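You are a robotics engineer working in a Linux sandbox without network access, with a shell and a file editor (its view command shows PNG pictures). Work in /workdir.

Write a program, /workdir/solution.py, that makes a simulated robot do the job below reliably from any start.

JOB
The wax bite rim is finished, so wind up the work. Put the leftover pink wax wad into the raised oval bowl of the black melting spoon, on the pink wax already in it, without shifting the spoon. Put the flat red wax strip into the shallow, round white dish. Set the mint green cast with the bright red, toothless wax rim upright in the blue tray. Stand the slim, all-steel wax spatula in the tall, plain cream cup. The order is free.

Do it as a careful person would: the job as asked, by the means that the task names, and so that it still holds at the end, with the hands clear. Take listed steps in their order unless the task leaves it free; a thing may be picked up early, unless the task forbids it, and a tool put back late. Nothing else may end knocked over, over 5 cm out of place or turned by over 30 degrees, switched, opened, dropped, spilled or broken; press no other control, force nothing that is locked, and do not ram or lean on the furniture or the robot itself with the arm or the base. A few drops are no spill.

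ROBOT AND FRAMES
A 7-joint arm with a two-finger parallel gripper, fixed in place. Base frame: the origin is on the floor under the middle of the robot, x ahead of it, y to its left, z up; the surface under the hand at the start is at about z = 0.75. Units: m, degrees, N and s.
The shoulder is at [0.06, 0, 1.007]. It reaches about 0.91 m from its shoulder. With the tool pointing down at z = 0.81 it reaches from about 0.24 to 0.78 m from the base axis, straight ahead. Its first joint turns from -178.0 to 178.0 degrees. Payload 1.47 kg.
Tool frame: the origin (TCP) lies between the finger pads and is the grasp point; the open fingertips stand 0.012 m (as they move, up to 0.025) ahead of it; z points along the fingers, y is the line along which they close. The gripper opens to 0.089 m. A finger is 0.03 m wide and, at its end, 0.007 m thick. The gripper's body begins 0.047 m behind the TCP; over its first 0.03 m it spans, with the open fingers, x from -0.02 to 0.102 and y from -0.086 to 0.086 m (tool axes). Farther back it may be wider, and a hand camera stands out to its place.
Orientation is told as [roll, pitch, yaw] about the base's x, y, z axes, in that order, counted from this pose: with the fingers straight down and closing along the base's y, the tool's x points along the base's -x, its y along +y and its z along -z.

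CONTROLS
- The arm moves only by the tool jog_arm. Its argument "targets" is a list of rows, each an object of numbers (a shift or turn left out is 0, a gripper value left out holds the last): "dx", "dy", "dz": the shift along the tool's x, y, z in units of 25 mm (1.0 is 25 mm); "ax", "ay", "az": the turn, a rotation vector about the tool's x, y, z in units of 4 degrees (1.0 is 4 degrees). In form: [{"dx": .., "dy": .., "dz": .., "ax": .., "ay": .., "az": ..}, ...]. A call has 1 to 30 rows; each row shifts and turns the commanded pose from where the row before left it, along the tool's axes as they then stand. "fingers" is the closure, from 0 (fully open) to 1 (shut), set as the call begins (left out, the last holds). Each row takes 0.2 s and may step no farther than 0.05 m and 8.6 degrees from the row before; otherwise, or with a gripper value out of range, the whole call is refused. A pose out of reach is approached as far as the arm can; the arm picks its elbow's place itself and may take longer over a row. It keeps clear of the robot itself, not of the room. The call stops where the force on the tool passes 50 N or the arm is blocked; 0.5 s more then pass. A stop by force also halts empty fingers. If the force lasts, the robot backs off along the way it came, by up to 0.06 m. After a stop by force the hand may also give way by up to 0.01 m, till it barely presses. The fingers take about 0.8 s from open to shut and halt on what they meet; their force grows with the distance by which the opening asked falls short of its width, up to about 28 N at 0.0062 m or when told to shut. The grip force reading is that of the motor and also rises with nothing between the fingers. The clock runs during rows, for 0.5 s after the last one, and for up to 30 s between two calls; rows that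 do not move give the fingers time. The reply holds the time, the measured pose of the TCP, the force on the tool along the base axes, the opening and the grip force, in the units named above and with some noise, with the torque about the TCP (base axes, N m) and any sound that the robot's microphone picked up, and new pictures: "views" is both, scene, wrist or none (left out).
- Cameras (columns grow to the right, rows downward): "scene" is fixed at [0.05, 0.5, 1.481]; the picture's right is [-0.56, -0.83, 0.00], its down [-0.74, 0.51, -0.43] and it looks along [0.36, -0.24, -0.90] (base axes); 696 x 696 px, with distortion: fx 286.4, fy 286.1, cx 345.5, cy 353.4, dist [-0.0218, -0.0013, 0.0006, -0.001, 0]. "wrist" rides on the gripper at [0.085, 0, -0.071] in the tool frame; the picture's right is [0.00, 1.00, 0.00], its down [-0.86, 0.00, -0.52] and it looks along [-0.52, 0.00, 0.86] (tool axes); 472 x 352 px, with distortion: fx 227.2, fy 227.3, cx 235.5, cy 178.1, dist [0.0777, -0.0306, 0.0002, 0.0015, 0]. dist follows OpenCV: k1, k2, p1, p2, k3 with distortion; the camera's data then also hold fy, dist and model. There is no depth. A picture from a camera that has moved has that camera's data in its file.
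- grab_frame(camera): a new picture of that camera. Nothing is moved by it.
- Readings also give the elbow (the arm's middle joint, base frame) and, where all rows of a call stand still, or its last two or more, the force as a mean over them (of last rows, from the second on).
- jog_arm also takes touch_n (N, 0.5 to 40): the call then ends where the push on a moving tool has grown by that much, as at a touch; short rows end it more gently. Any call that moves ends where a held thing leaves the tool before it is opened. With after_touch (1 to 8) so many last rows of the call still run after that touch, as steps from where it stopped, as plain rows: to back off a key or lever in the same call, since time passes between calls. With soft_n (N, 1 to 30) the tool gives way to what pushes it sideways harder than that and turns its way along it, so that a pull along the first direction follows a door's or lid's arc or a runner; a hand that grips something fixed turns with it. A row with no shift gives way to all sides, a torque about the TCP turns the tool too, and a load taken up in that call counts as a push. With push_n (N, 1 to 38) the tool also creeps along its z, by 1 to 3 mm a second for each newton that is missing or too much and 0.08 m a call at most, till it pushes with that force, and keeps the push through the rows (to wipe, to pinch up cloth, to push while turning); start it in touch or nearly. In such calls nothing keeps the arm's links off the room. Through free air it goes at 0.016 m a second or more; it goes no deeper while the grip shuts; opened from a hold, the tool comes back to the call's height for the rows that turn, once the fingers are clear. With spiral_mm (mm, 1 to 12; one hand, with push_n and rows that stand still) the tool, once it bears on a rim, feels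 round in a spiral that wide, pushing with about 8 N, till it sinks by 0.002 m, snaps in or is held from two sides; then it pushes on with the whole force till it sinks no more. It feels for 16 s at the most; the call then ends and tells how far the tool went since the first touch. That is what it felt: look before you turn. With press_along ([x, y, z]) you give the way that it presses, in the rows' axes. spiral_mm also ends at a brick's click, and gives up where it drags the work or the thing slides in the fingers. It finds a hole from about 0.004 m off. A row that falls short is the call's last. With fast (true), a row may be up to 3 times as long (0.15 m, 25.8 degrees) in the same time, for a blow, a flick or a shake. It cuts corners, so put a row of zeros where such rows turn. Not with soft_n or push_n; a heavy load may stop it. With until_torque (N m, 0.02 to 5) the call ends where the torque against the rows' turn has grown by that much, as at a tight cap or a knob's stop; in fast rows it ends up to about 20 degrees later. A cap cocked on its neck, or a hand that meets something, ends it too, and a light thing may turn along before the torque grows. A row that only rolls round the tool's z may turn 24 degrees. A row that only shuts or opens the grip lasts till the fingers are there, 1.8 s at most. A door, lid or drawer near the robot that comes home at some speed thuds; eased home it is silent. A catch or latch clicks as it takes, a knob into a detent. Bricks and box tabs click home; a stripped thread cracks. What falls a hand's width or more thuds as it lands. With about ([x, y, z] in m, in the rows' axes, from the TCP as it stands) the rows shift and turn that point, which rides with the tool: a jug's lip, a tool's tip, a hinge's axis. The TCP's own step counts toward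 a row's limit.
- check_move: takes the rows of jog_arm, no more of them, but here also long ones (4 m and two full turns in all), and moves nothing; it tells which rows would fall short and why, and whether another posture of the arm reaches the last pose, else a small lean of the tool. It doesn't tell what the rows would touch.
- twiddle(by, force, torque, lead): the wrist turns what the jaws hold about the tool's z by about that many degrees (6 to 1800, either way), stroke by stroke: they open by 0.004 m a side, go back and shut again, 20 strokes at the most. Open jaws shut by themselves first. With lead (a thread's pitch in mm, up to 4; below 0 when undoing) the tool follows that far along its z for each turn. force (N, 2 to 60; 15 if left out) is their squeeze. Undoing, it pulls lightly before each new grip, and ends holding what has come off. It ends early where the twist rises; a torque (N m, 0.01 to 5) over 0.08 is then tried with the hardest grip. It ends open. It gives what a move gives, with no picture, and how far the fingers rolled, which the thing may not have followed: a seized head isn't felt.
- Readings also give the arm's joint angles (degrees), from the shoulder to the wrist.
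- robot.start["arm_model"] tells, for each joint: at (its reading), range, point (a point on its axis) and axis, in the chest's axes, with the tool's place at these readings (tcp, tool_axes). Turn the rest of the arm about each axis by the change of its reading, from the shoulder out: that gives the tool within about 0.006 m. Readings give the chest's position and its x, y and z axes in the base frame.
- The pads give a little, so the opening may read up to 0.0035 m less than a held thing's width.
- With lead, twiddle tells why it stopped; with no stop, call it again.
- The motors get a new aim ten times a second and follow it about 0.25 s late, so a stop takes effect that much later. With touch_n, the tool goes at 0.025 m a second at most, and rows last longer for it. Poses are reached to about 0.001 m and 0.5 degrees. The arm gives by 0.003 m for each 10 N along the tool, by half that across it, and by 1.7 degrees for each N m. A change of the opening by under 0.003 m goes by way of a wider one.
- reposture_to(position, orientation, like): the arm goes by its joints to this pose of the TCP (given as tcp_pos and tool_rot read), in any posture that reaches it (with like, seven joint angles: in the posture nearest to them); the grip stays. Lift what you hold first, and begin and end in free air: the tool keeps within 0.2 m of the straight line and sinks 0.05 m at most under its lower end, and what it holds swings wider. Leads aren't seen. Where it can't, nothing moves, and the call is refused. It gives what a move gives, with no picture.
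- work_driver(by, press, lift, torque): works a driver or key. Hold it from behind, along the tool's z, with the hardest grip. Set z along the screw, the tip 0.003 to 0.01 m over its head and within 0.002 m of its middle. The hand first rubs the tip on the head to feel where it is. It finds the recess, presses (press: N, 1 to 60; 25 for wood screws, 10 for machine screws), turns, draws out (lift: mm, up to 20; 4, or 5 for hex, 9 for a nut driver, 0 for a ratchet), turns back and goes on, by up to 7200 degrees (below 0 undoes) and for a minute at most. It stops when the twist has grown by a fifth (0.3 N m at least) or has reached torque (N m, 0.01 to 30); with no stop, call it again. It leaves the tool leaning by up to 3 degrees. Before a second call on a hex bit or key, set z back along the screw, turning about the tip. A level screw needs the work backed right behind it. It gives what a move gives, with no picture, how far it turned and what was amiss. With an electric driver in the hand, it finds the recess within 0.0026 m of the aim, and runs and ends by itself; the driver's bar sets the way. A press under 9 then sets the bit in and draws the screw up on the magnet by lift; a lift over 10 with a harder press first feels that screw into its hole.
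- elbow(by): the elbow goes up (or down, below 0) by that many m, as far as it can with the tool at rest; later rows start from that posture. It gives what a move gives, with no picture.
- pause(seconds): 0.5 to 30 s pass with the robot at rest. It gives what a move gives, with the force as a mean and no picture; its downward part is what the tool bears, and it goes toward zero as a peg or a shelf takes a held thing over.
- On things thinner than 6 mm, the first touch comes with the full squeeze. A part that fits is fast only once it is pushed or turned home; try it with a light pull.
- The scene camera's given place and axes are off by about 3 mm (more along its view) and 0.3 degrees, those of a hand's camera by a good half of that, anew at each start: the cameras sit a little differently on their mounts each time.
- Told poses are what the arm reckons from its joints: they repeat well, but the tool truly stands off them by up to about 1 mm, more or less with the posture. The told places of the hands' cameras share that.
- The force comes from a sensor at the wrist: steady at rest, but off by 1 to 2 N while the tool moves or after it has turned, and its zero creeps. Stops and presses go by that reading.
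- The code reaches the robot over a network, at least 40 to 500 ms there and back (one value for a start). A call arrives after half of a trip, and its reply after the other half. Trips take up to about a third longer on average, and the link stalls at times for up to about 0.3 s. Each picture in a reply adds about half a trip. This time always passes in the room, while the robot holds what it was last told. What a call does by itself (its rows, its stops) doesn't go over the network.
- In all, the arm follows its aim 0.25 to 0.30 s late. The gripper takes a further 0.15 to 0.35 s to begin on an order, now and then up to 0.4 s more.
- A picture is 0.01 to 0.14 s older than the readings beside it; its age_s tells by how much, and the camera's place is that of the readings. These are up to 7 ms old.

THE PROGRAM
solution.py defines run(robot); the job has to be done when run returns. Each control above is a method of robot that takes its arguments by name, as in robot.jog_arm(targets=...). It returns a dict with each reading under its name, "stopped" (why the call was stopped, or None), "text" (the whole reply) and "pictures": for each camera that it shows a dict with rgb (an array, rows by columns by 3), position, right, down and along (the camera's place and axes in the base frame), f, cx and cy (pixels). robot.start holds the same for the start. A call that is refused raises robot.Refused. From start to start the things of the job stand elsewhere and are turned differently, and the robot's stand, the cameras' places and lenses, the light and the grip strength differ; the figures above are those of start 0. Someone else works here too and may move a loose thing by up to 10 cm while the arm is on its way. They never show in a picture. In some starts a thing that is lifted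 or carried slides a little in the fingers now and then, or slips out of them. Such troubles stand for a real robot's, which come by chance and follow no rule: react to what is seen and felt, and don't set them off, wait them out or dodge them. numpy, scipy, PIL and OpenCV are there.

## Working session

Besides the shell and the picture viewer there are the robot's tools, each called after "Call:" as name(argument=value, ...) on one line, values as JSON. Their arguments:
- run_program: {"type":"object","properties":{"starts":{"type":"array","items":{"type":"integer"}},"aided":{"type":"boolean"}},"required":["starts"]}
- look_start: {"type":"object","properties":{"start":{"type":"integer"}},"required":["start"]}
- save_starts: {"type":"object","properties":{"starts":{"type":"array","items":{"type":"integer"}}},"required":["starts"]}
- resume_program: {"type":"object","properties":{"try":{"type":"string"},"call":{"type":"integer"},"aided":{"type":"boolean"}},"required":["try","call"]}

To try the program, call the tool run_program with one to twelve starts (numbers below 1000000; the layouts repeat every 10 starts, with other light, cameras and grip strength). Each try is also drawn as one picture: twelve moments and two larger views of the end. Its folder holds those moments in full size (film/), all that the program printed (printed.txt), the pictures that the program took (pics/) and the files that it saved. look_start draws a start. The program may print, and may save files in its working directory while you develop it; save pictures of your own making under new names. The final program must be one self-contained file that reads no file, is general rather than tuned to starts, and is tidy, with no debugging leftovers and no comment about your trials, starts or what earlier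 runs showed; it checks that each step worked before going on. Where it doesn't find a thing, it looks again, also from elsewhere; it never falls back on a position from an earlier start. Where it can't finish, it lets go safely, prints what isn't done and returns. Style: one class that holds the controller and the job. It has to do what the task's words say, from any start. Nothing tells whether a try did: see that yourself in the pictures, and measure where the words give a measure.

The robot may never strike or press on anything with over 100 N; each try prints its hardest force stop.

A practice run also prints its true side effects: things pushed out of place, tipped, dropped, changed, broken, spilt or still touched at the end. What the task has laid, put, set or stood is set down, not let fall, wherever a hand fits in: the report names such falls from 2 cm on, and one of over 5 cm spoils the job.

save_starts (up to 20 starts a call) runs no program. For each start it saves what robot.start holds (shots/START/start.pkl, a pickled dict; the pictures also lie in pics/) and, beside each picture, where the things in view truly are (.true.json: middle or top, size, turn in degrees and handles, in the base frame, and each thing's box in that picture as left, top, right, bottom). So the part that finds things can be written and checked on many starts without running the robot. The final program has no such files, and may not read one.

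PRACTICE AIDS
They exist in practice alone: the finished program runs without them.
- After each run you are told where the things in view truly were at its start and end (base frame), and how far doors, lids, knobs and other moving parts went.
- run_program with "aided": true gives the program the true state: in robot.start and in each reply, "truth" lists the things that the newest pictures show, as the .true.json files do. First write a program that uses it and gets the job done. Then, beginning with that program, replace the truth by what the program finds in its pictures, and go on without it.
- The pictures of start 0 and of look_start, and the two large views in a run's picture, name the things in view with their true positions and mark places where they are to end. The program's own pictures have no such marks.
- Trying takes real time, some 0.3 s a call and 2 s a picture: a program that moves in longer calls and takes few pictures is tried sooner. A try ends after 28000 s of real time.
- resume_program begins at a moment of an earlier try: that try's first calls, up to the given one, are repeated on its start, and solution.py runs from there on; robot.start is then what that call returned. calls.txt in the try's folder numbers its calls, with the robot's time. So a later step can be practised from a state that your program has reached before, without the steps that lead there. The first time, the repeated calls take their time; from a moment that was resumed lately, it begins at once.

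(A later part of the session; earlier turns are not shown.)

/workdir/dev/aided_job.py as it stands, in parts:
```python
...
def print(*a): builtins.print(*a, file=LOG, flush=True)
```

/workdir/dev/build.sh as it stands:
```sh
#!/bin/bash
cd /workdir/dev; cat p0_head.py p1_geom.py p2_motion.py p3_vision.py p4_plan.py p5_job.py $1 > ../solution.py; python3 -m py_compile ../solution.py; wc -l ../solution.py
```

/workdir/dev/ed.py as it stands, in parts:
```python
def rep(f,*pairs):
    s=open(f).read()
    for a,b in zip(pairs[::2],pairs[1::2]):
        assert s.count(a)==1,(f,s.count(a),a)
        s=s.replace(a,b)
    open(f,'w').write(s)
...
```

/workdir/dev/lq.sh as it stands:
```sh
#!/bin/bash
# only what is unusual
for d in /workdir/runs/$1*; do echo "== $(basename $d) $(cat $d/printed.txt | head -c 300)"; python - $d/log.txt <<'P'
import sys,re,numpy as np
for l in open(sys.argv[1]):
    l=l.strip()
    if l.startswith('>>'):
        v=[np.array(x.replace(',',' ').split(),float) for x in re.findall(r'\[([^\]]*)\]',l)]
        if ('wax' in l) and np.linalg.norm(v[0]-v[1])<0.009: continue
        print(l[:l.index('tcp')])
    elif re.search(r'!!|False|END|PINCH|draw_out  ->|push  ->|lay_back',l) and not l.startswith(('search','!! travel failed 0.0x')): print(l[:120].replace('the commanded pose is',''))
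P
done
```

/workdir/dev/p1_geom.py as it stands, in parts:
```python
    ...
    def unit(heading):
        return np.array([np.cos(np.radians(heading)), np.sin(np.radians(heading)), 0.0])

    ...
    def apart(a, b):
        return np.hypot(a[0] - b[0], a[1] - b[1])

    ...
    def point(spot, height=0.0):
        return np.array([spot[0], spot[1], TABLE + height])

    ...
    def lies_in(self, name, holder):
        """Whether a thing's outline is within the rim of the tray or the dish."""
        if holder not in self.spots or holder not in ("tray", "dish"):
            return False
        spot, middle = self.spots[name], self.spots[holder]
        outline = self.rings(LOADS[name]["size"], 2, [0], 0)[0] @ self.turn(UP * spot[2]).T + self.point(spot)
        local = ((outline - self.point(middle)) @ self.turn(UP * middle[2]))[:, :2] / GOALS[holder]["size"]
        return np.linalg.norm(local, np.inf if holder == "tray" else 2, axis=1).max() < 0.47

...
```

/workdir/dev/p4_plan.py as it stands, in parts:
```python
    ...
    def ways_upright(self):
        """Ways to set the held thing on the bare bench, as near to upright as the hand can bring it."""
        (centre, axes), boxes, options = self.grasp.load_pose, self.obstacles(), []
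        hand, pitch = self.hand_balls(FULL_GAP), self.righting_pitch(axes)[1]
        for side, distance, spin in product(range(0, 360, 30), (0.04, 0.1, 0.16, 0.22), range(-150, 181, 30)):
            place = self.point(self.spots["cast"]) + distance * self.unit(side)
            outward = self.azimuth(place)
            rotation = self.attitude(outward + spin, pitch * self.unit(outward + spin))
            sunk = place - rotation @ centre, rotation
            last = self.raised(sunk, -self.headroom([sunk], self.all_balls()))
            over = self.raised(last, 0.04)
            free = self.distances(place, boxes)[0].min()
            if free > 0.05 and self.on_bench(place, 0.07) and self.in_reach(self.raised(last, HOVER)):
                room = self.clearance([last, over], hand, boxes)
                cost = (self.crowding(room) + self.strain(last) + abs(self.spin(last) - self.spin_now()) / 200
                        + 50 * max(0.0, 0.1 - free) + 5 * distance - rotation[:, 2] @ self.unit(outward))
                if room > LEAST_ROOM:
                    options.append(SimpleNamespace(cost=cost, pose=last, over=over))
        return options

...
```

```bash
cd /workdir/dev; ./lq.sh 034 | grep -v "pink wax wad\|lay_back\|Lost the"
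```

```text
!! DROP cast 0.005 [0.039 0.506 0.837]
!! LIES [([0.038, 0.466, 0.779], 102)] #13
put  -> False z 0.8454 gap 0.0
!! cast_pose 0.83 [0.037 0.465 0.778] tilt 113 truth [([0.038, 0.466, 0.779], 102)] #16
!! NO WAY 0
nudge_cast  -> False z 0.9035 gap 0.0884
way 1 of 258 cost 3.6 spin 152 lean 42 gap 0.089 w 0.063 PINCH x 0.007
>> moved 159.3 mint cast with wax rim [0.121 0.413 0.775] [0.121 0.413 0.765] 
!! cast_pose 0.82 [0.121 0.413 0.765] tilt 6 truth [([0.121, 0.413, 0.765], 0)] #20
END [0.2 2.3 0.1] ['cast', 'spatula', 'strip', 'wad'] 492.4 cpu 37.374800183
Not done: the cast was not seen in the tray.
!! DROP cast 0.016 [0.059 0.634 0.837]
>> moved 87.0 finished tray [0.028 0.646 0.754] [0.032 0.646 0.754] 
!! LIES [([0.06, 0.685, 0.769], 0)] #15
put  -> False z 0.8493 gap 0.0
!! cast_pose 0.82 [0.06  0.685 0.772] tilt 13 truth [([0.06, 0.685, 0.769], 0)] #18
!! NO WAY 0
check cast -> False z 0.9243 gap 0.0888
!! DROP wad 0.071 [0.334 0.348 0.822]
!! LIES [([0.429, 0.342, 0.761], 104)] #37
put  -> False z 0.8966 gap 0.0
bowl_is_heaped  -> False z 0.9677 gap 0.0888
bowl_is_heaped  -> False z 0.9676 gap 0.0888
bowl_is_heaped  -> False z 0.9687 gap 0.0888
check wad -> False z 0.9687 gap 0.0888
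!! wad_pose 0.58 [0.43  0.34  0.762] tilt 105 truth [([0.429, 0.342, 0.761], 104)] #47
!! NO WAY 0
turn_over wad -> False z 0.8785 gap 0.0888
!! 319.8 stopped in row 3: the held thing left the tool;   [0.4259, 0.339, 0.7835] 0.0403
!! 323.6 stopped in row 1: the held thing left the tool;   [0.4258, 0.3389, 0.7838] 0.0403
draw_out  -> True z 0.8353 gap 0.0536
bowl_is_heaped  -> False z 0.969 gap 0.0884
bowl_is_heaped  -> False z 0.9678 gap 0.0884
bowl_is_heaped  -> False z 0.968 gap 0.0884
check wad -> False z 0.968 gap 0.0884
!! wad_pose 0.75 [0.344 0.269 0.762] tilt 105 truth [([0.343, 0.272, 0.761], 104)] #61
way 0 of 93 cost 8.5 spin 32 lean 2 gap 0.066 w 0.040 PINCH x -0.000
!! 413.8 stopped in row 18: the held thing left the tool;  [0.2083, 0.5521, 0.8121] 0.0
!! travel failed 0.037413312097582134 [57.1, 23.6, 13.3, 123.4, 109.4, 26.1, -138.1]
!! wad_pose 0.79 [0.241 0.465 0.759] tilt 0 truth [([0.24, 0.466, 0.76], 0)] #68
!! cast_pose 0.79 [0.059 0.685 0.773] tilt 15 truth [([0.06, 0.685, 0.769], 0)] #91
!! NO WAY 0
check cast -> False z 0.9247 gap 0.0884
!! cast_pose 0.79 [0.06  0.685 0.772] tilt 5 truth [([0.06, 0.685, 0.769], 0)] #103
!! NO WAY 0
check cast -> False z 0.9232 gap 0.0884
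END [0.5 1.2 0.2] ['spatula', 'strip', 'wad'] 716.0 cpu 56.732813525
!! DROP cast -0.003 [0.169 0.48  0.836]
!! LIES [([0.144, 0.479, 0.783], 30)] #13
put  -> False z 0.847 gap 0.0
!! cast_pose 0.84 [0.142 0.48  0.785] tilt 29 truth [([0.144, 0.479, 0.783], 30)] #16
feel  -> False z 0.809 gap 0.0
>> moved 130.9 mint cast with wax rim [0.144 0.479 0.783] [0.13  0.479 0.769] 
feel  -> False z 0.8088 gap 0.0
!! cast_pose 0.83 [0.129 0.478 0.771] tilt 8 truth [([0.13, 0.479, 0.769], 0)] #20
!! DROP wad 0.069 [0.326 0.186 0.782]
!! LIES [([0.352, 0.233, 0.76], 157)] #42
put  -> False z 0.8601 gap 0.0
bowl_is_heaped  -> False z 0.9676 gap 0.0888
bowl_is_heaped  -> False z 0.9676 gap 0.0888
bowl_is_heaped  -> False z 0.9689 gap 0.0888
check wad -> False z 0.9689 gap 0.0888
!! wad_pose 0.61 [0.352 0.232 0.76 ] tilt 157 truth [([0.352, 0.233, 0.76], 157)] #52
way 0 of 6 cost 21.2 spin -155 lean 22 gap 0.058 w 0.040 PINCH x -0.010
!! wad_pose 0.82 [0.004 0.647 0.759] tilt 0 truth [([0.004, 0.648, 0.76], 0)] #59
END [-2.7  1.8 -1. ] ['cast', 'spatula', 'strip', 'wad'] 613.9 cpu 49.430684437
!! DROP cast 0.003 [0.148 0.602 0.837]
!! LIES [([0.162, 0.652, 0.783], 102)] #13
put  -> False z 0.8464 gap 0.0
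!! cast_pose 0.88 [0.162 0.651 0.784] tilt 97 truth [([0.162, 0.652, 0.783], 102)] #16
!! NO WAY 0
nudge_cast  -> False z 0.9025 gap 0.0885
way 0 of 36 cost 9.6 spin 40 lean 2 gap 0.089 w 0.063 PINCH x 0.007
>> moved 144.2 mint cast with wax rim [0.241 0.514 0.783] [0.244 0.494 0.765] 
!! cast_pose 0.84 [0.243 0.493 0.768] tilt 6 truth [([0.244, 0.494, 0.765], 0)] #20
>> moved 194.2 mint cast with wax rim [0.244 0.494 0.765] [0.269 0.535 0.765] 
>> moved 195.4 mint cast with wax rim [0.269 0.535 0.765] [0.295 0.579 0.765] 
still_there cast -> False z 0.8314 gap 0.0859
pick cast -> False z 0.8314 gap 0.0859
!! cast_pose 0.87 [0.292 0.578 0.766] tilt 2 truth [([0.295, 0.579, 0.765], 0)] #27
END [-0.3  0.3 -0.1] ['cast', 'spatula', 'strip', 'wad'] 492.3 cpu 43.542867623
Not done: the cast was not seen in the tray.
!! DROP cast 0.005 [0.485 0.444 0.837]
!! LIES [([0.569, 0.434, 0.765], 179)] #13
put  -> False z 0.8469 gap 0.0
!! cast_pose 0.88 [0.568 0.433 0.765] tilt 174 truth [([0.569, 0.434, 0.765], 179)] #16
!! NO WAY 0
nudge_cast  -> False z 0.9026 gap 0.0889
way 0 of 1796 cost 17.2 spin 129 lean 42 gap 0.089 w 0.063 PINCH x 0.005
>> moved 144.1 mint cast with wax rim [0.567 0.594 0.786] [0.58  0.643 0.765] 
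!! cast_pose 0.92 [0.58  0.64  0.765] tilt 176 truth [([0.58, 0.643, 0.765], 179)] #20
!! NO WAY 0
nudge_cast  -> False z 0.8992 gap 0.0889
way 0 of 249 cost 16.4 spin 46 lean 58 gap 0.089 w 0.063 PINCH x -0.006
!! 198.3 stopped in row 9: the held thing left the tool;   [0.572, 0.624, 0.8092] 0.0
!! travel failed 0.15933109665876546 [25.4, 69.0, 38.0, 63.1, -7.6, 22.8, -76.5]
!! cast_pose 0.89 [0.613 0.626 0.767] tilt 176 truth [([0.613, 0.632, 0.765], 179)] #24
!! NO WAY 0
nudge_cast  -> False z 0.8992 gap 0.0889
way 0 of 231 cost 18.2 spin 145 lean 42 gap 0.089 w 0.063 PINCH x 0.004
!! 251.1 stopped in row 18: the held thing left the tool;  [0.597, 0.5986, 0.8178] 0.0
!! travel failed 0.1313020171667004 [36.0, 59.3, 14.6, 72.0, -36.0, 9.2, -66.8]
>> moved 252.5 mint cast with wax rim [0.616 0.694 0.78 ] [0.626 0.697 0.78 ] 
!! cast_pose 0.85 [0.626 0.692 0.781] tilt 93 truth [([0.626, 0.697, 0.78], 92)] #28
!! NO WAY 0
nudge_cast  -> False z 0.8994 gap 0.0889
!! NO WAY 0
turn_over cast -> False z 0.8994 gap 0.0889
!! 368.9 stopped in row 14: the held thing left the tool;  [0.4238, 0.1162, 0.8445] 0.0
!! travel failed 0.10479937282833295 [60.8, -7.1, -43.4, 145.0, -7.5, 40.3, 72.9]
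put  -> False z 0.8446 gap 0.0
bowl_is_heaped  -> False z 0.968 gap 0.0889
bowl_is_heaped  -> False z 0.9683 gap 0.0889
bowl_is_heaped  -> False z 0.9678 gap 0.0889
check wad -> False z 0.9678 gap 0.0889
!! wad_pose 0.82 [0.453 0.194 0.759] tilt 0 truth [([0.452, 0.195, 0.76], 0)] #50
!! short 564.8 ['out of reach, approached as far as the arm can: row 6 (row 6: the arm is stretched; short by 0.003 m an
!! travel failed 0.09197668414885056 [44.6, 78.1, 12.1, 23.1, 0.8, 38.4, 50.7]
!! short 568.8 ['out of reach, approached as far as the arm can: row 10 (row 10: the arm is stretched; short by 0.002 m 
!! travel failed 0.15713842350430865 [48.1, 80.6, 9.2, 25.1, -11.8, 21.9, 19.7]
!! cast_pose 0.91 [0.627 0.695 0.781] tilt 93 truth [([0.626, 0.697, 0.78], 92)] #73
!! NO WAY 0
nudge_cast  -> False z 0.8899 gap 0.0889
!! NO WAY 0
turn_over cast -> False z 0.8899 gap 0.0889
!! short 597.4 ['out of reach, approached as far as the arm can: row 6 (row 6: the arm is stretched; short by 0.003 m an
!! travel failed 0.09467602547356335 [41.8, 81.3, 31.8, 19.9, -22.2, 38.7, 55.7]
!! short 601.4 ['out of reach, approached as far as the arm can: row 10 (row 10: the arm is stretched; short by 0.001 m 
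!! travel failed 0.16098570293844222 [46.2, 84.5, 21.3, 21.1, -28.8, 19.7, 24.5]
!! cast_pose 0.90 [0.627 0.695 0.781] tilt 92 truth [([0.626, 0.697, 0.78], 92)] #80
!! NO WAY 0
nudge_cast  -> False z 0.8898 gap 0.0889
!! NO WAY 0
turn_over cast -> False z 0.8898 gap 0.0889
END [-2.  -0.3 -0.7] ['spatula', 'strip', 'wad'] 624.1 cpu 58.74491888
!! DROP cast -0.003 [0.467 0.401 0.837]
!! LIES [([0.467, 0.427, 0.782], 28)] #13
put  -> False z 0.8477 gap 0.0
!! cast_pose 0.88 [0.467 0.426 0.786] tilt 25 truth [([0.467, 0.427, 0.782], 28)] #16
feel  -> False z 0.8121 gap 0.0
>> moved 132.0 mint cast with wax rim [0.467 0.427 0.782] [0.467 0.438 0.769] 
feel  -> False z 0.8108 gap 0.0
!! cast_pose 0.80 [0.468 0.436 0.773] tilt 7 truth [([0.467, 0.438, 0.769], 0)] #20
END [-1.4  1.1 -0.5] ['cast', 'spatula', 'strip', 'wad'] 434.2 cpu 35.339307254
```

```bash
cd /workdir/dev; grep -m1 -A9 "check cast \.\.\." ../runs/034_start81/log.txt; cat > /tmp/e.py <<'E'
import sys; sys.path.insert(0,'/workdir/dev')
from ed import *
rep('p4_plan.py','''self.point(self.spots["cast"]) + distance''','''self.point(self.spots[self.load]) + distance''',
'''                        + 50 * max(0.0, 0.1 - free) + 5 * distance - rotation[:, 2] @ self.unit(outward))
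''','''                        + 50 * max(0.0, 0.1 - free) + 5 * distance - rotation[:, 2] @ self.unit(outward)
                        + 20 * max(0.0, self.apart(place, self.shoulder) - 0.58))
''')
rep('p1_geom.py','.max() < 0.47','.max() < 0.49')
E
python3 /tmp/e.py; ./build.sh tail8.py; sed -n '/pick wad/,/draw_out  ->/p' ../runs/034_start81/log.txt | tail -22 | cut -c1-150; grep -n -B12 -A10 "319.8 stopped" ../runs/034_start81/log.txt | cut -c1-150
```

```text
 check cast ... t 127.4
     search tray (0.774 [0.0328, 0.645, 75.0]) #21
     search cast (0.984 [0.0618, 0.6868, 140.4391]) #21
     search tray (0.772 [0.0328, 0.645, 75.0]) #22
     search cast (0.981 [0.0622, 0.6865, 140.4391]) #22
     search tray (0.770 [0.0328, 0.645, 75.0]) #23
     search cast (0.932 [0.0613, 0.6847, 138.9391]) #23
 check cast -> False z 0.9243 gap 0.0888
 locate dish ... t 138.3
     search dish (0.977 [0.178, 0.7675, 0.0]) #24
1673 ../solution.py
 !! NO WAY 0
 check cast ... t 692.1
     search tray (0.771 [0.0328, 0.645, 75.0]) #106
     search cast (0.983 [0.0613, 0.6858, 139.653]) #106
     search tray (0.774 [0.0328, 0.645, 75.0]) #107
     search cast (0.985 [0.0613, 0.6858, 139.653]) #107
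     search tray (0.764 [0.0328, 0.645, 75.0]) #108
     search cast (0.946 [0.0602, 0.6861, 141.153]) #108
 check cast -> False z 0.9232 gap 0.0884
 check strip ... t 702.5
     search dish (0.977 [0.178, 0.767, 0.0]) #109
     search strip (0.995 [0.1781, 0.7667, -129.7]) #109
 check strip -> True z 0.9108 gap 0.0884
 check wad ... t 706.2
     search bowl (0.965 [0.4217, 0.3879, -45.0]) #110
   bowl_is_heaped  -> True z 0.9668 gap 0.0884
 check wad -> True z 0.9668 gap 0.0884
 check spatula ... t 710.4
     search cup (0.896 [0.5005, 0.294, 0.0]) #111
   cup_is_used  -> True z 0.9889 gap 0.0884
 check spatula -> True z 0.9889 gap 0.0884
 END [0.5 1.2 0.2] ['spatula', 'strip', 'wad'] 716.0 cpu 56.732813525
129-     search bowl (1.013 [0.4213, 0.3883, -42.0]) #48
130- locate bowl -> True z 0.9695 gap 0.0888
131- locate wad ... t 297.0
132-     search wad (0.786 [0.4301, 0.3404, 170.5]) #49
133- locate wad -> True z 0.908 gap 0.0888
134- way 0 of 53 cost 11.0 spin -127 lean 10 gap 0.074 w 0.040 firm x -0.000
135- pick wad ... t 299.8
136-     fit wad (0.895 [0.4295, 0.3425, 170.5]) #50
137-   still_there wad -> True z 0.8377 gap 0.0729
138-   reach_round wad -> True z 0.783 gap 0.0729
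139-     fit wad (0.763 [0.429, 0.3467, 179.5]) #51
140-   still_there wad -> True z 0.7834 gap 0.0729
141:   !! 319.8 stopped in row 3: the held thing left the tool; the commanded pose is  [0.4259, 0.339, 0.7835] 0.0403
142-   !! 323.6 stopped in row 1: the held thing left the tool; the commanded pose is  [0.4258, 0.3389, 0.7838] 0.0403
143-   wad_edge  -> 0.019 z 0.7839 gap 0.0403
144- pick wad -> True z 0.7839 gap 0.0403
145- can_lift  -> True z 0.7839 gap 0.0403
146- draw_out  ... t 326.9
147-     feel  -> True z 0.784 gap 0.0403
148-   touch_down  True [-0.2  0.5  1.2] 0.0403
149- draw_out  -> True z 0.8353 gap 0.0536
150- locate bowl ... t 343.2
151-     search bowl (1.015 [0.4213, 0.3883, -42.0]) #53
```

Call:
run_program(starts=[11,22,38], aided=true)

```text
start 11: the program ran to its end; ended at 1007 s after 495 calls; force stops 0; side effects: none; picture: runs/035_start11/film.png
truly, at the start (base frame, m): pink wax wad middle [0.209, 0.356, 0.76], turned 165.0 degrees; melting spoon bowl top [0.422, 0.388, 0.815], turned -45.0 degrees; red wax strip middle [0.331, 0.276, 0.752], turned 138.0 degrees; white plastic dish middle [0.178, 0.768, 0.758], turned -5.0 degrees; mint cast with wax rim middle [0.42, 0.618, 0.766], turned 147.0 degrees; finished tray top [0.028, 0.646, 0.754], turned -104.0 degrees; steel wax spatula middle [0.611, 0.482, 0.754], turned -137.0 degrees; instrument cup middle [0.502, 0.296, 0.798], turned 78.0 degrees
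truly, at the end (base frame, m): pink wax wad middle [0.291, 0.522, 0.76], turned 91.0 degrees; melting spoon bowl top [0.422, 0.388, 0.815], turned -45.0 degrees; white plastic dish middle [0.178, 0.768, 0.758], turned -5.0 degrees; mint cast with wax rim middle [0.42, 0.618, 0.766], turned 147.0 degrees; finished tray top [0.028, 0.646, 0.754], turned -104.0 degrees; steel wax spatula middle [0.611, 0.482, 0.754], turned -137.0 degrees; instrument cup middle [0.502, 0.296, 0.798], turned 78.0 degrees; wax melting spoon middle [0.387, 0.419, 0.787], turned -45.0 degrees; oilcloth mat middle [0.533, 0.576, 0.75], turned -45.0 degrees; tooth case lid middle [0.5, 0.702, 0.78], turned to -0.0 degrees (shut 0.0, open 150.0); tooth case middle [0.5, 0.702, 0.772], turned -41.0 degrees; tooth case lid middle [0.5, 0.701, 0.765], turned to -0.0 degrees (shut 0.0, open 150.0); tooth case middle [0.5, 0.701, 0.757], turned -42.0 degrees; blue job tray middle [0.028, 0.646, 0.765], turned -104.0 degrees; tooth case lid middle [0.529, 0.707, 0.796], turned to -0.0 degrees (shut 0.0, open 150.0); wick holder middle [0.589, 0.563, 0.777], turned -45.0 degrees
truly, parts that move: tooth case lid turns from 0 (shut) to 150 (open) degrees: -0 at the start, -0 to -0 on the way, -0 at the end; tooth case lid turns from 0 (shut) to 150 (open) degrees: -0 at the start, -0 to -0 on the way, -0 at the end; tooth case lid turns from 0 (shut) to 150 (open) degrees: -0 at the start, -0 to -0 on the way, -0 at the end; tooth case lid turns from 0 (shut) to 150 (open) degrees: -0 at the start, -0 to -0 on the way, -0 at the end; tooth case lid turns from 0 (shut) to 150 (open) degrees: -0 at the start, -0 to -0 on the way, -0 at the end; tooth case lid turns from 0 (shut) to 150 (open) degrees: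 -0 at the start, -0 to -0 on the way, -0 at the end

start 22: the program ran to its end; ended at 697 s after 353 calls; force stops 0; side effects: none; picture: runs/035_start22/film.png
truly, at the start (base frame, m): pink wax wad middle [0.326, 0.186, 0.76], turned 92.0 degrees; melting spoon bowl top [0.387, 0.353, 0.815], turned -45.0 degrees; red wax strip middle [0.226, 0.301, 0.752], turned 141.0 degrees; white plastic dish middle [0.145, 0.761, 0.758], turned 15.0 degrees; mint cast with wax rim middle [0.399, 0.601, 0.766], turned 0.0 degrees; finished tray top [0.117, 0.479, 0.754], turned 84.0 degrees; steel wax spatula middle [0.455, 0.456, 0.754], turned 133.0 degrees; instrument cup middle [0.426, 0.216, 0.798], turned -72.0 degrees; white note middle [0.656, 0.462, 1.012], turned -45.0 degrees; torch head middle [0.69, 0.301, 0.828], turned -45.0 degrees; cream note middle [0.504, 0.606, 1.012], turned -45.0 degrees; wax sheet box middle [0.778, 0.495, 1.101], turned -42.0 degrees; wax sheet box middle [0.778, 0.495, 1.073], turned -45.0 degrees; cream study cast middle [0.635, 0.62, 1.074], turned -31.0 degrees; alcohol torch bottle middle [0.689, 0.301, 0.807], turned -45.0 degrees; wax melting spoon middle [0.351, 0.384, 0.787], turned -45.0 degrees
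truly, at the end (base frame, m): pink wax wad middle [0.228, 0.364, 0.76], turned -99.0 degrees; melting spoon bowl top [0.387, 0.353, 0.815], turned -45.0 degrees; red wax strip middle [0.226, 0.301, 0.752], turned 141.0 degrees; white plastic dish middle [0.145, 0.761, 0.758], turned 15.0 degrees; mint cast with wax rim middle [0.399, 0.601, 0.766], turned 0.0 degrees; finished tray top [0.117, 0.479, 0.754], turned 84.0 degrees; steel wax spatula middle [0.455, 0.456, 0.754], turned 133.0 degrees; instrument cup middle [0.426, 0.216, 0.798], turned -72.0 degrees; wax melting spoon middle [0.351, 0.384, 0.787], turned -45.0 degrees; blue job tray middle [0.117, 0.479, 0.765], turned 84.0 degrees; oilcloth mat middle [0.498, 0.541, 0.75], turned -45.0 degrees; wick holder middle [0.554, 0.528, 0.777], turned -45.0 degrees; steel spirit lamp middle [0.554, 0.528, 0.767], turned -45.0 degrees; tooth case lid middle [0.465, 0.666, 0.78], turned to -0.0 degrees (shut 0.0, open 150.0); tooth case middle [0.465, 0.666, 0.772], turned -41.0 degrees; tooth case middle [0.465, 0.666, 0.757], turned -42.0 degrees
truly, parts that move: tooth case lid turns from 0 (shut) to 150 (open) degrees: -0 at the start, -0 to -0 on the way, -0 at the end; tooth case lid turns from 0 (shut) to 150 (open) degrees: -0 at the start, -0 to -0 on the way, -0 at the end; tooth case lid turns from 0 (shut) to 150 (open) degrees: -0 at the start, -0 to -0 on the way, -0 at the end; tooth case lid turns from 0 (shut) to 150 (open) degrees: -0 at the start, -0 to -0 on the way, -0 at the end; tooth case lid turns from 0 (shut) to 150 (open) degrees: -0 at the start, -0 to -0 on the way, -0 at the end
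Lost the hold on the wad; it will be taken up anew.
Lost the hold on the wad; it will be taken up anew.
Lost the hold on the wad; it will be taken up anew.

start 38: the program ran to its end; ended at 667 s after 330 calls; force stops 0; side effects: none; picture: runs/035_start38/film.png
truly, at the start (base frame, m): pink wax wad middle [0.359, 0.228, 0.76], turned 115.0 degrees; melting spoon bowl top [0.523, -0.075, 0.815], turned -90.0 degrees; red wax strip middle [0.366, -0.083, 0.752], turned 155.0 degrees; white plastic dish middle [0.632, 0.297, 0.758], turned 4.0 degrees; mint cast with wax rim middle [0.653, 0.104, 0.766], turned 53.0 degrees; finished tray top [0.455, 0.451, 0.754], turned -169.0 degrees; steel wax spatula middle [0.649, -0.126, 0.754], turned 94.0 degrees; instrument cup middle [0.534, -0.223, 0.798], turned 151.0 degrees; yellow note middle [0.792, 0.218, 1.027], turned -90.0 degrees; beige note middle [0.793, 0.103, 1.012], turned -90.0 degrees; blue job tray middle [0.455, 0.451, 0.765], turned -169.0 degrees; cream note middle [0.785, 0.022, 1.012], turned -90.0 degrees; wax melting spoon middle [0.52, -0.027, 0.787], turned -90.0 degrees
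truly, at the end (base frame, m): pink wax wad middle [0.551, 0.152, 0.76], turned -147.0 degrees; melting spoon bowl top [0.523, -0.075, 0.815], turned -90.0 degrees; red wax strip middle [0.366, -0.083, 0.752], turned 155.0 degrees; white plastic dish middle [0.632, 0.297, 0.758], turned 4.0 degrees; mint cast with wax rim middle [0.653, 0.104, 0.766], turned 53.0 degrees; finished tray top [0.455, 0.451, 0.754], turned -169.0 degrees; steel wax spatula middle [0.649, -0.126, 0.754], turned 94.0 degrees; instrument cup middle [0.534, -0.223, 0.798], turned 151.0 degrees; wax melting spoon middle [0.52, -0.027, 0.787], turned -90.0 degrees; oilcloth mat middle [0.734, -0.02, 0.75], turned -90.0 degrees; tooth case lid middle [0.8, 0.092, 0.78], turned to -0.0 degrees (shut 0.0, open 150.0); tooth case middle [0.8, 0.092, 0.772], turned -86.0 degrees; tooth case lid middle [0.8, 0.092, 0.765], turned to -0.0 degrees (shut 0.0, open 150.0); tooth case middle [0.8, 0.092, 0.757], turned -87.0 degrees; grey phone stand middle [0.809, 0.259, 0.766], turned -96.0 degrees; tooth case lid middle [0.824, 0.075, 0.796], turned to -0.0 degrees (shut 0.0, open 150.0)
truly, parts that move: tooth case lid turns from 0 (shut) to 150 (open) degrees: -0 at the start, -0 to -0 on the way, -0 at the end; tooth case lid turns from 0 (shut) to 150 (open) degrees: -0 at the start, -0 to -0 on the way, -0 at the end; tooth case lid turns from 0 (shut) to 150 (open) degrees: -0 at the start, -0 to -0 on the way, -0 at the end; tooth case lid turns from 0 (shut) to 150 (open) degrees: -0 at the start, -0 to -0 on the way, -0 at the end
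Lost the hold on the wad; it will be taken up anew.
Lost the hold on the wad; it will be taken up anew.
Lost the hold on the wad; it will be taken up anew.
```

```bash
cd /workdir/dev; ./lq.sh 035 | grep -v "pink wax wad\|lay_back\|Lost the\|drop roll\|tilt 0 truth.*, 0)"
```

```text
== 035_start11 
!! wad_pose 0.75 [0.48  0.541 0.76 ] tilt 157 truth [([0.479, 0.542, 0.76], 157)] #26
way 0 of 51 cost 18.3 spin 24 lean 38 gap 0.066 w 0.040 PINCH x -0.010
!! wad_pose 0.79 [0.194 0.557 0.759] tilt 172 truth [([0.194, 0.559, 0.759], 172)] #50
way 0 of 75 cost 21.6 spin 30 lean 58 gap 0.066 w 0.040 PINCH x -0.010
pick wad -> False z 0.8099 gap 0.0657
!! wad_pose 0.78 [0.196 0.574 0.759] tilt 172 truth [([0.196, 0.576, 0.759], 172)] #56
way 0 of 72 cost 21.7 spin 64 lean 22 gap 0.066 w 0.040 PINCH x 0.000
!! wad_pose 0.51 [0.116 0.687 0.759] tilt 172 truth [([0.115, 0.688, 0.759], 172)] #79
inspect wad -> False z 0.8188 gap 0.0888
way 0 of 30 cost 8.8 spin -74 lean 5 gap 0.044 w 0.026 PINCH x -0.014
!! wad_pose 0.75 [0.509 0.411 0.759] tilt 172 truth [([0.508, 0.412, 0.759], 175)] #87
way 0 of 32 cost 23.4 spin -91 lean 22 gap 0.066 w 0.040 PINCH x 0.010
!! wad_pose 0.76 [0.361 0.329 0.763] tilt 68 truth [([0.362, 0.33, 0.763], 69)] #93
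way 0 of 111 cost 3.0 spin -12 lean 2 gap 0.066 w 0.040 PINCH x 0.000
END 1007.3
inspect wad -> False z 0.8202 gap 0.0887
way 0 of 144 cost 9.1 spin -38 lean 15 gap 0.066 w 0.040 PINCH x -0.007
can_lift  -> False z 0.7793 gap 0.04
draw_out  -> True z 0.831 gap 0.0535
!! 395.5 stopped in row 9: the held thing left the tool;   [0.2381, 0.5994, 0.8163] 0.0
!! travel failed 0.12626413047562754 [44.6, 43.6, 43.1, 94.9, -59.0, 56.7, -13.9]
!! 464.7 stopped in row 10: the held thing left the tool;  [0.1929, 0.6073, 0.8138] 0.0
!! travel failed 0.10489264163417636 [57.6, 30.3, 18.6, 116.1, -17.3, 9.6, -71.5]
!! 526.9 stopped in row 16: the held thing left the tool;  [0.1538, 0.6157, 0.8152] 0.0
!! travel failed 0.09396565821309297 [46.7, 44.5, 34.3, 91.2, 4.6, 49.2, -48.1]
!! wad_pose 0.68 [0.281 0.469 0.759] tilt 172 truth [([0.281, 0.469, 0.759], 172)] #83
way 0 of 66 cost 20.5 spin 46 lean 42 gap 0.066 w 0.040 PINCH x 0.010
END 697.0
pick wad -> False z 0.835 gap 0.0521
!! wad_pose 0.70 [0.616 0.202 0.759] tilt 0 truth [([0.616, 0.202, 0.761], 3)] #16
!! 168.6 stopped in row 21: the held thing left the tool;  [0.5257, 0.3093, 0.8306] 0.0
!! travel failed 0.036736891121486426 [7.9, 30.3, 16.3, 105.2, 34.0, 53.5, -12.2]
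!! 229.5 stopped in row 23: the held thing left the tool;  [0.5067, 0.3262, 0.8225] 0.0
!! travel failed 0.05538260667228966 [34.6, 18.7, -2.2, 126.8, -78.4, 8.7, 31.5]
!! wad_pose 0.73 [0.506 0.345 0.76 ] tilt 157 truth [([0.506, 0.344, 0.76], 157)] #55
way 0 of 105 cost 14.1 spin -133 lean 42 gap 0.066 w 0.040 PINCH x 0.010
!! 492.9 stopped in row 30: the held thing left the tool;  [0.438, 0.262, 0.8146] 0.0
!! travel failed 0.011661572165531863 [76.8, 31.2, -15.4, 150.2, 54.9, -49.3, 13.1]
END 667.0
```

```bash
cd /workdir/dev; sed -i 's/\.max() < 0\.49/.max() < 0.5/' p1_geom.py; ./build.sh; cd ..; python3 -m pyflakes solution.py 2>&1 | head; awk 'length>116' solution.py | head; python3 - <<'E'
import re,ast
s=open('/workdir/solution.py').read(); ast.parse(s)
for n in re.findall(r'def (\w+)',s)+re.findall(r'^([A-Z_]+)\b',s,re.M):
    if len(re.findall(r'\b'+n+r'\b',s))<2 and not n.startswith(('rate_','__')): print('unused',n)
E
diff dev/v13/solution.py solution.py | grep -c '^[<>]'; sed -n '/def turn_over/,/def work/p' solution.py; mkdir -p dev/v14; cp solution.py dev/p[0-5]_*.py dev/v14/
```

```text
1581 ../solution.py
python3.13: No module named pyflakes
169
    def turn_over(self, name, tried):
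        """Takes up a tumbled thing and sets it down nearer to upright. Returns whether there was a grasp."""
        grasp = self.first_in_reach(self.grasps(name, self.righting_grips(name), tried))
        if not grasp:
            return False
        tried.append(grasp)
        if self.pick(name, grasp, by_touch=True) and not self.can_lift():
            self.draw_out()
        way = self.load and self.shift(UP * 0.02) and self.first_in_reach(self.ways_upright())
        if way and self.travel(way.over) and self.touch_down(way.pose, 0.05) and self.load:
            self.release()
        self.lay_back()
        return True

    def set_upright(self, name):
        """Gets the cast or the wad back on its base after a fall. Returns whether it is seen to stand on it."""
        tried = []
        for _ in range(ATTEMPTS):
            if not self.inspect(name):
                break
            if name not in self.tumbled:
                return True
            if not (name == "cast" and self.nudge_cast() or self.turn_over(name, tried)):
                break
        return False

    # ------------------------------------------------------------------ the job

    def move(self, name):
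        """Brings one thing to its place, and begins again if it is moved away or slips."""
        goal, failed = LOADS[name]["goal"], []
        for attempt in range(ATTEMPTS):
            if name in self.fallen & OFF_BENCH and self.locate(goal) and self.check(name):
                return
            upright = name not in self.fallen & {"cast", "wad"} or self.set_upright(name)
            others = THINGS if failed else ["cup"]
            if name == "cast" and name in self.tumbled or not self.size_up(goal, others):
                return
            wanted = self.size_up(name, others) and (name in self.fallen or not self.lies_in(name, goal))
            grasp = wanted and self.first_in_reach(self.grasps(name, self.grips(name), failed))
            if not grasp:
                self.check(name)
                return
            if not self.pick(name, grasp, by_touch=len(failed) >= 2):
                failed.append(grasp)
            elif grasp.firm and self.can_lift() and (upright or name == "cast" or attempt > ATTEMPTS / 2):
                if self.put() and self.check(name):
                    return
            elif not self.draw_out():
                failed.append(grasp)
            if self.load:
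                failed.append(grasp)
                self.lay_back()

    def work(self):
```

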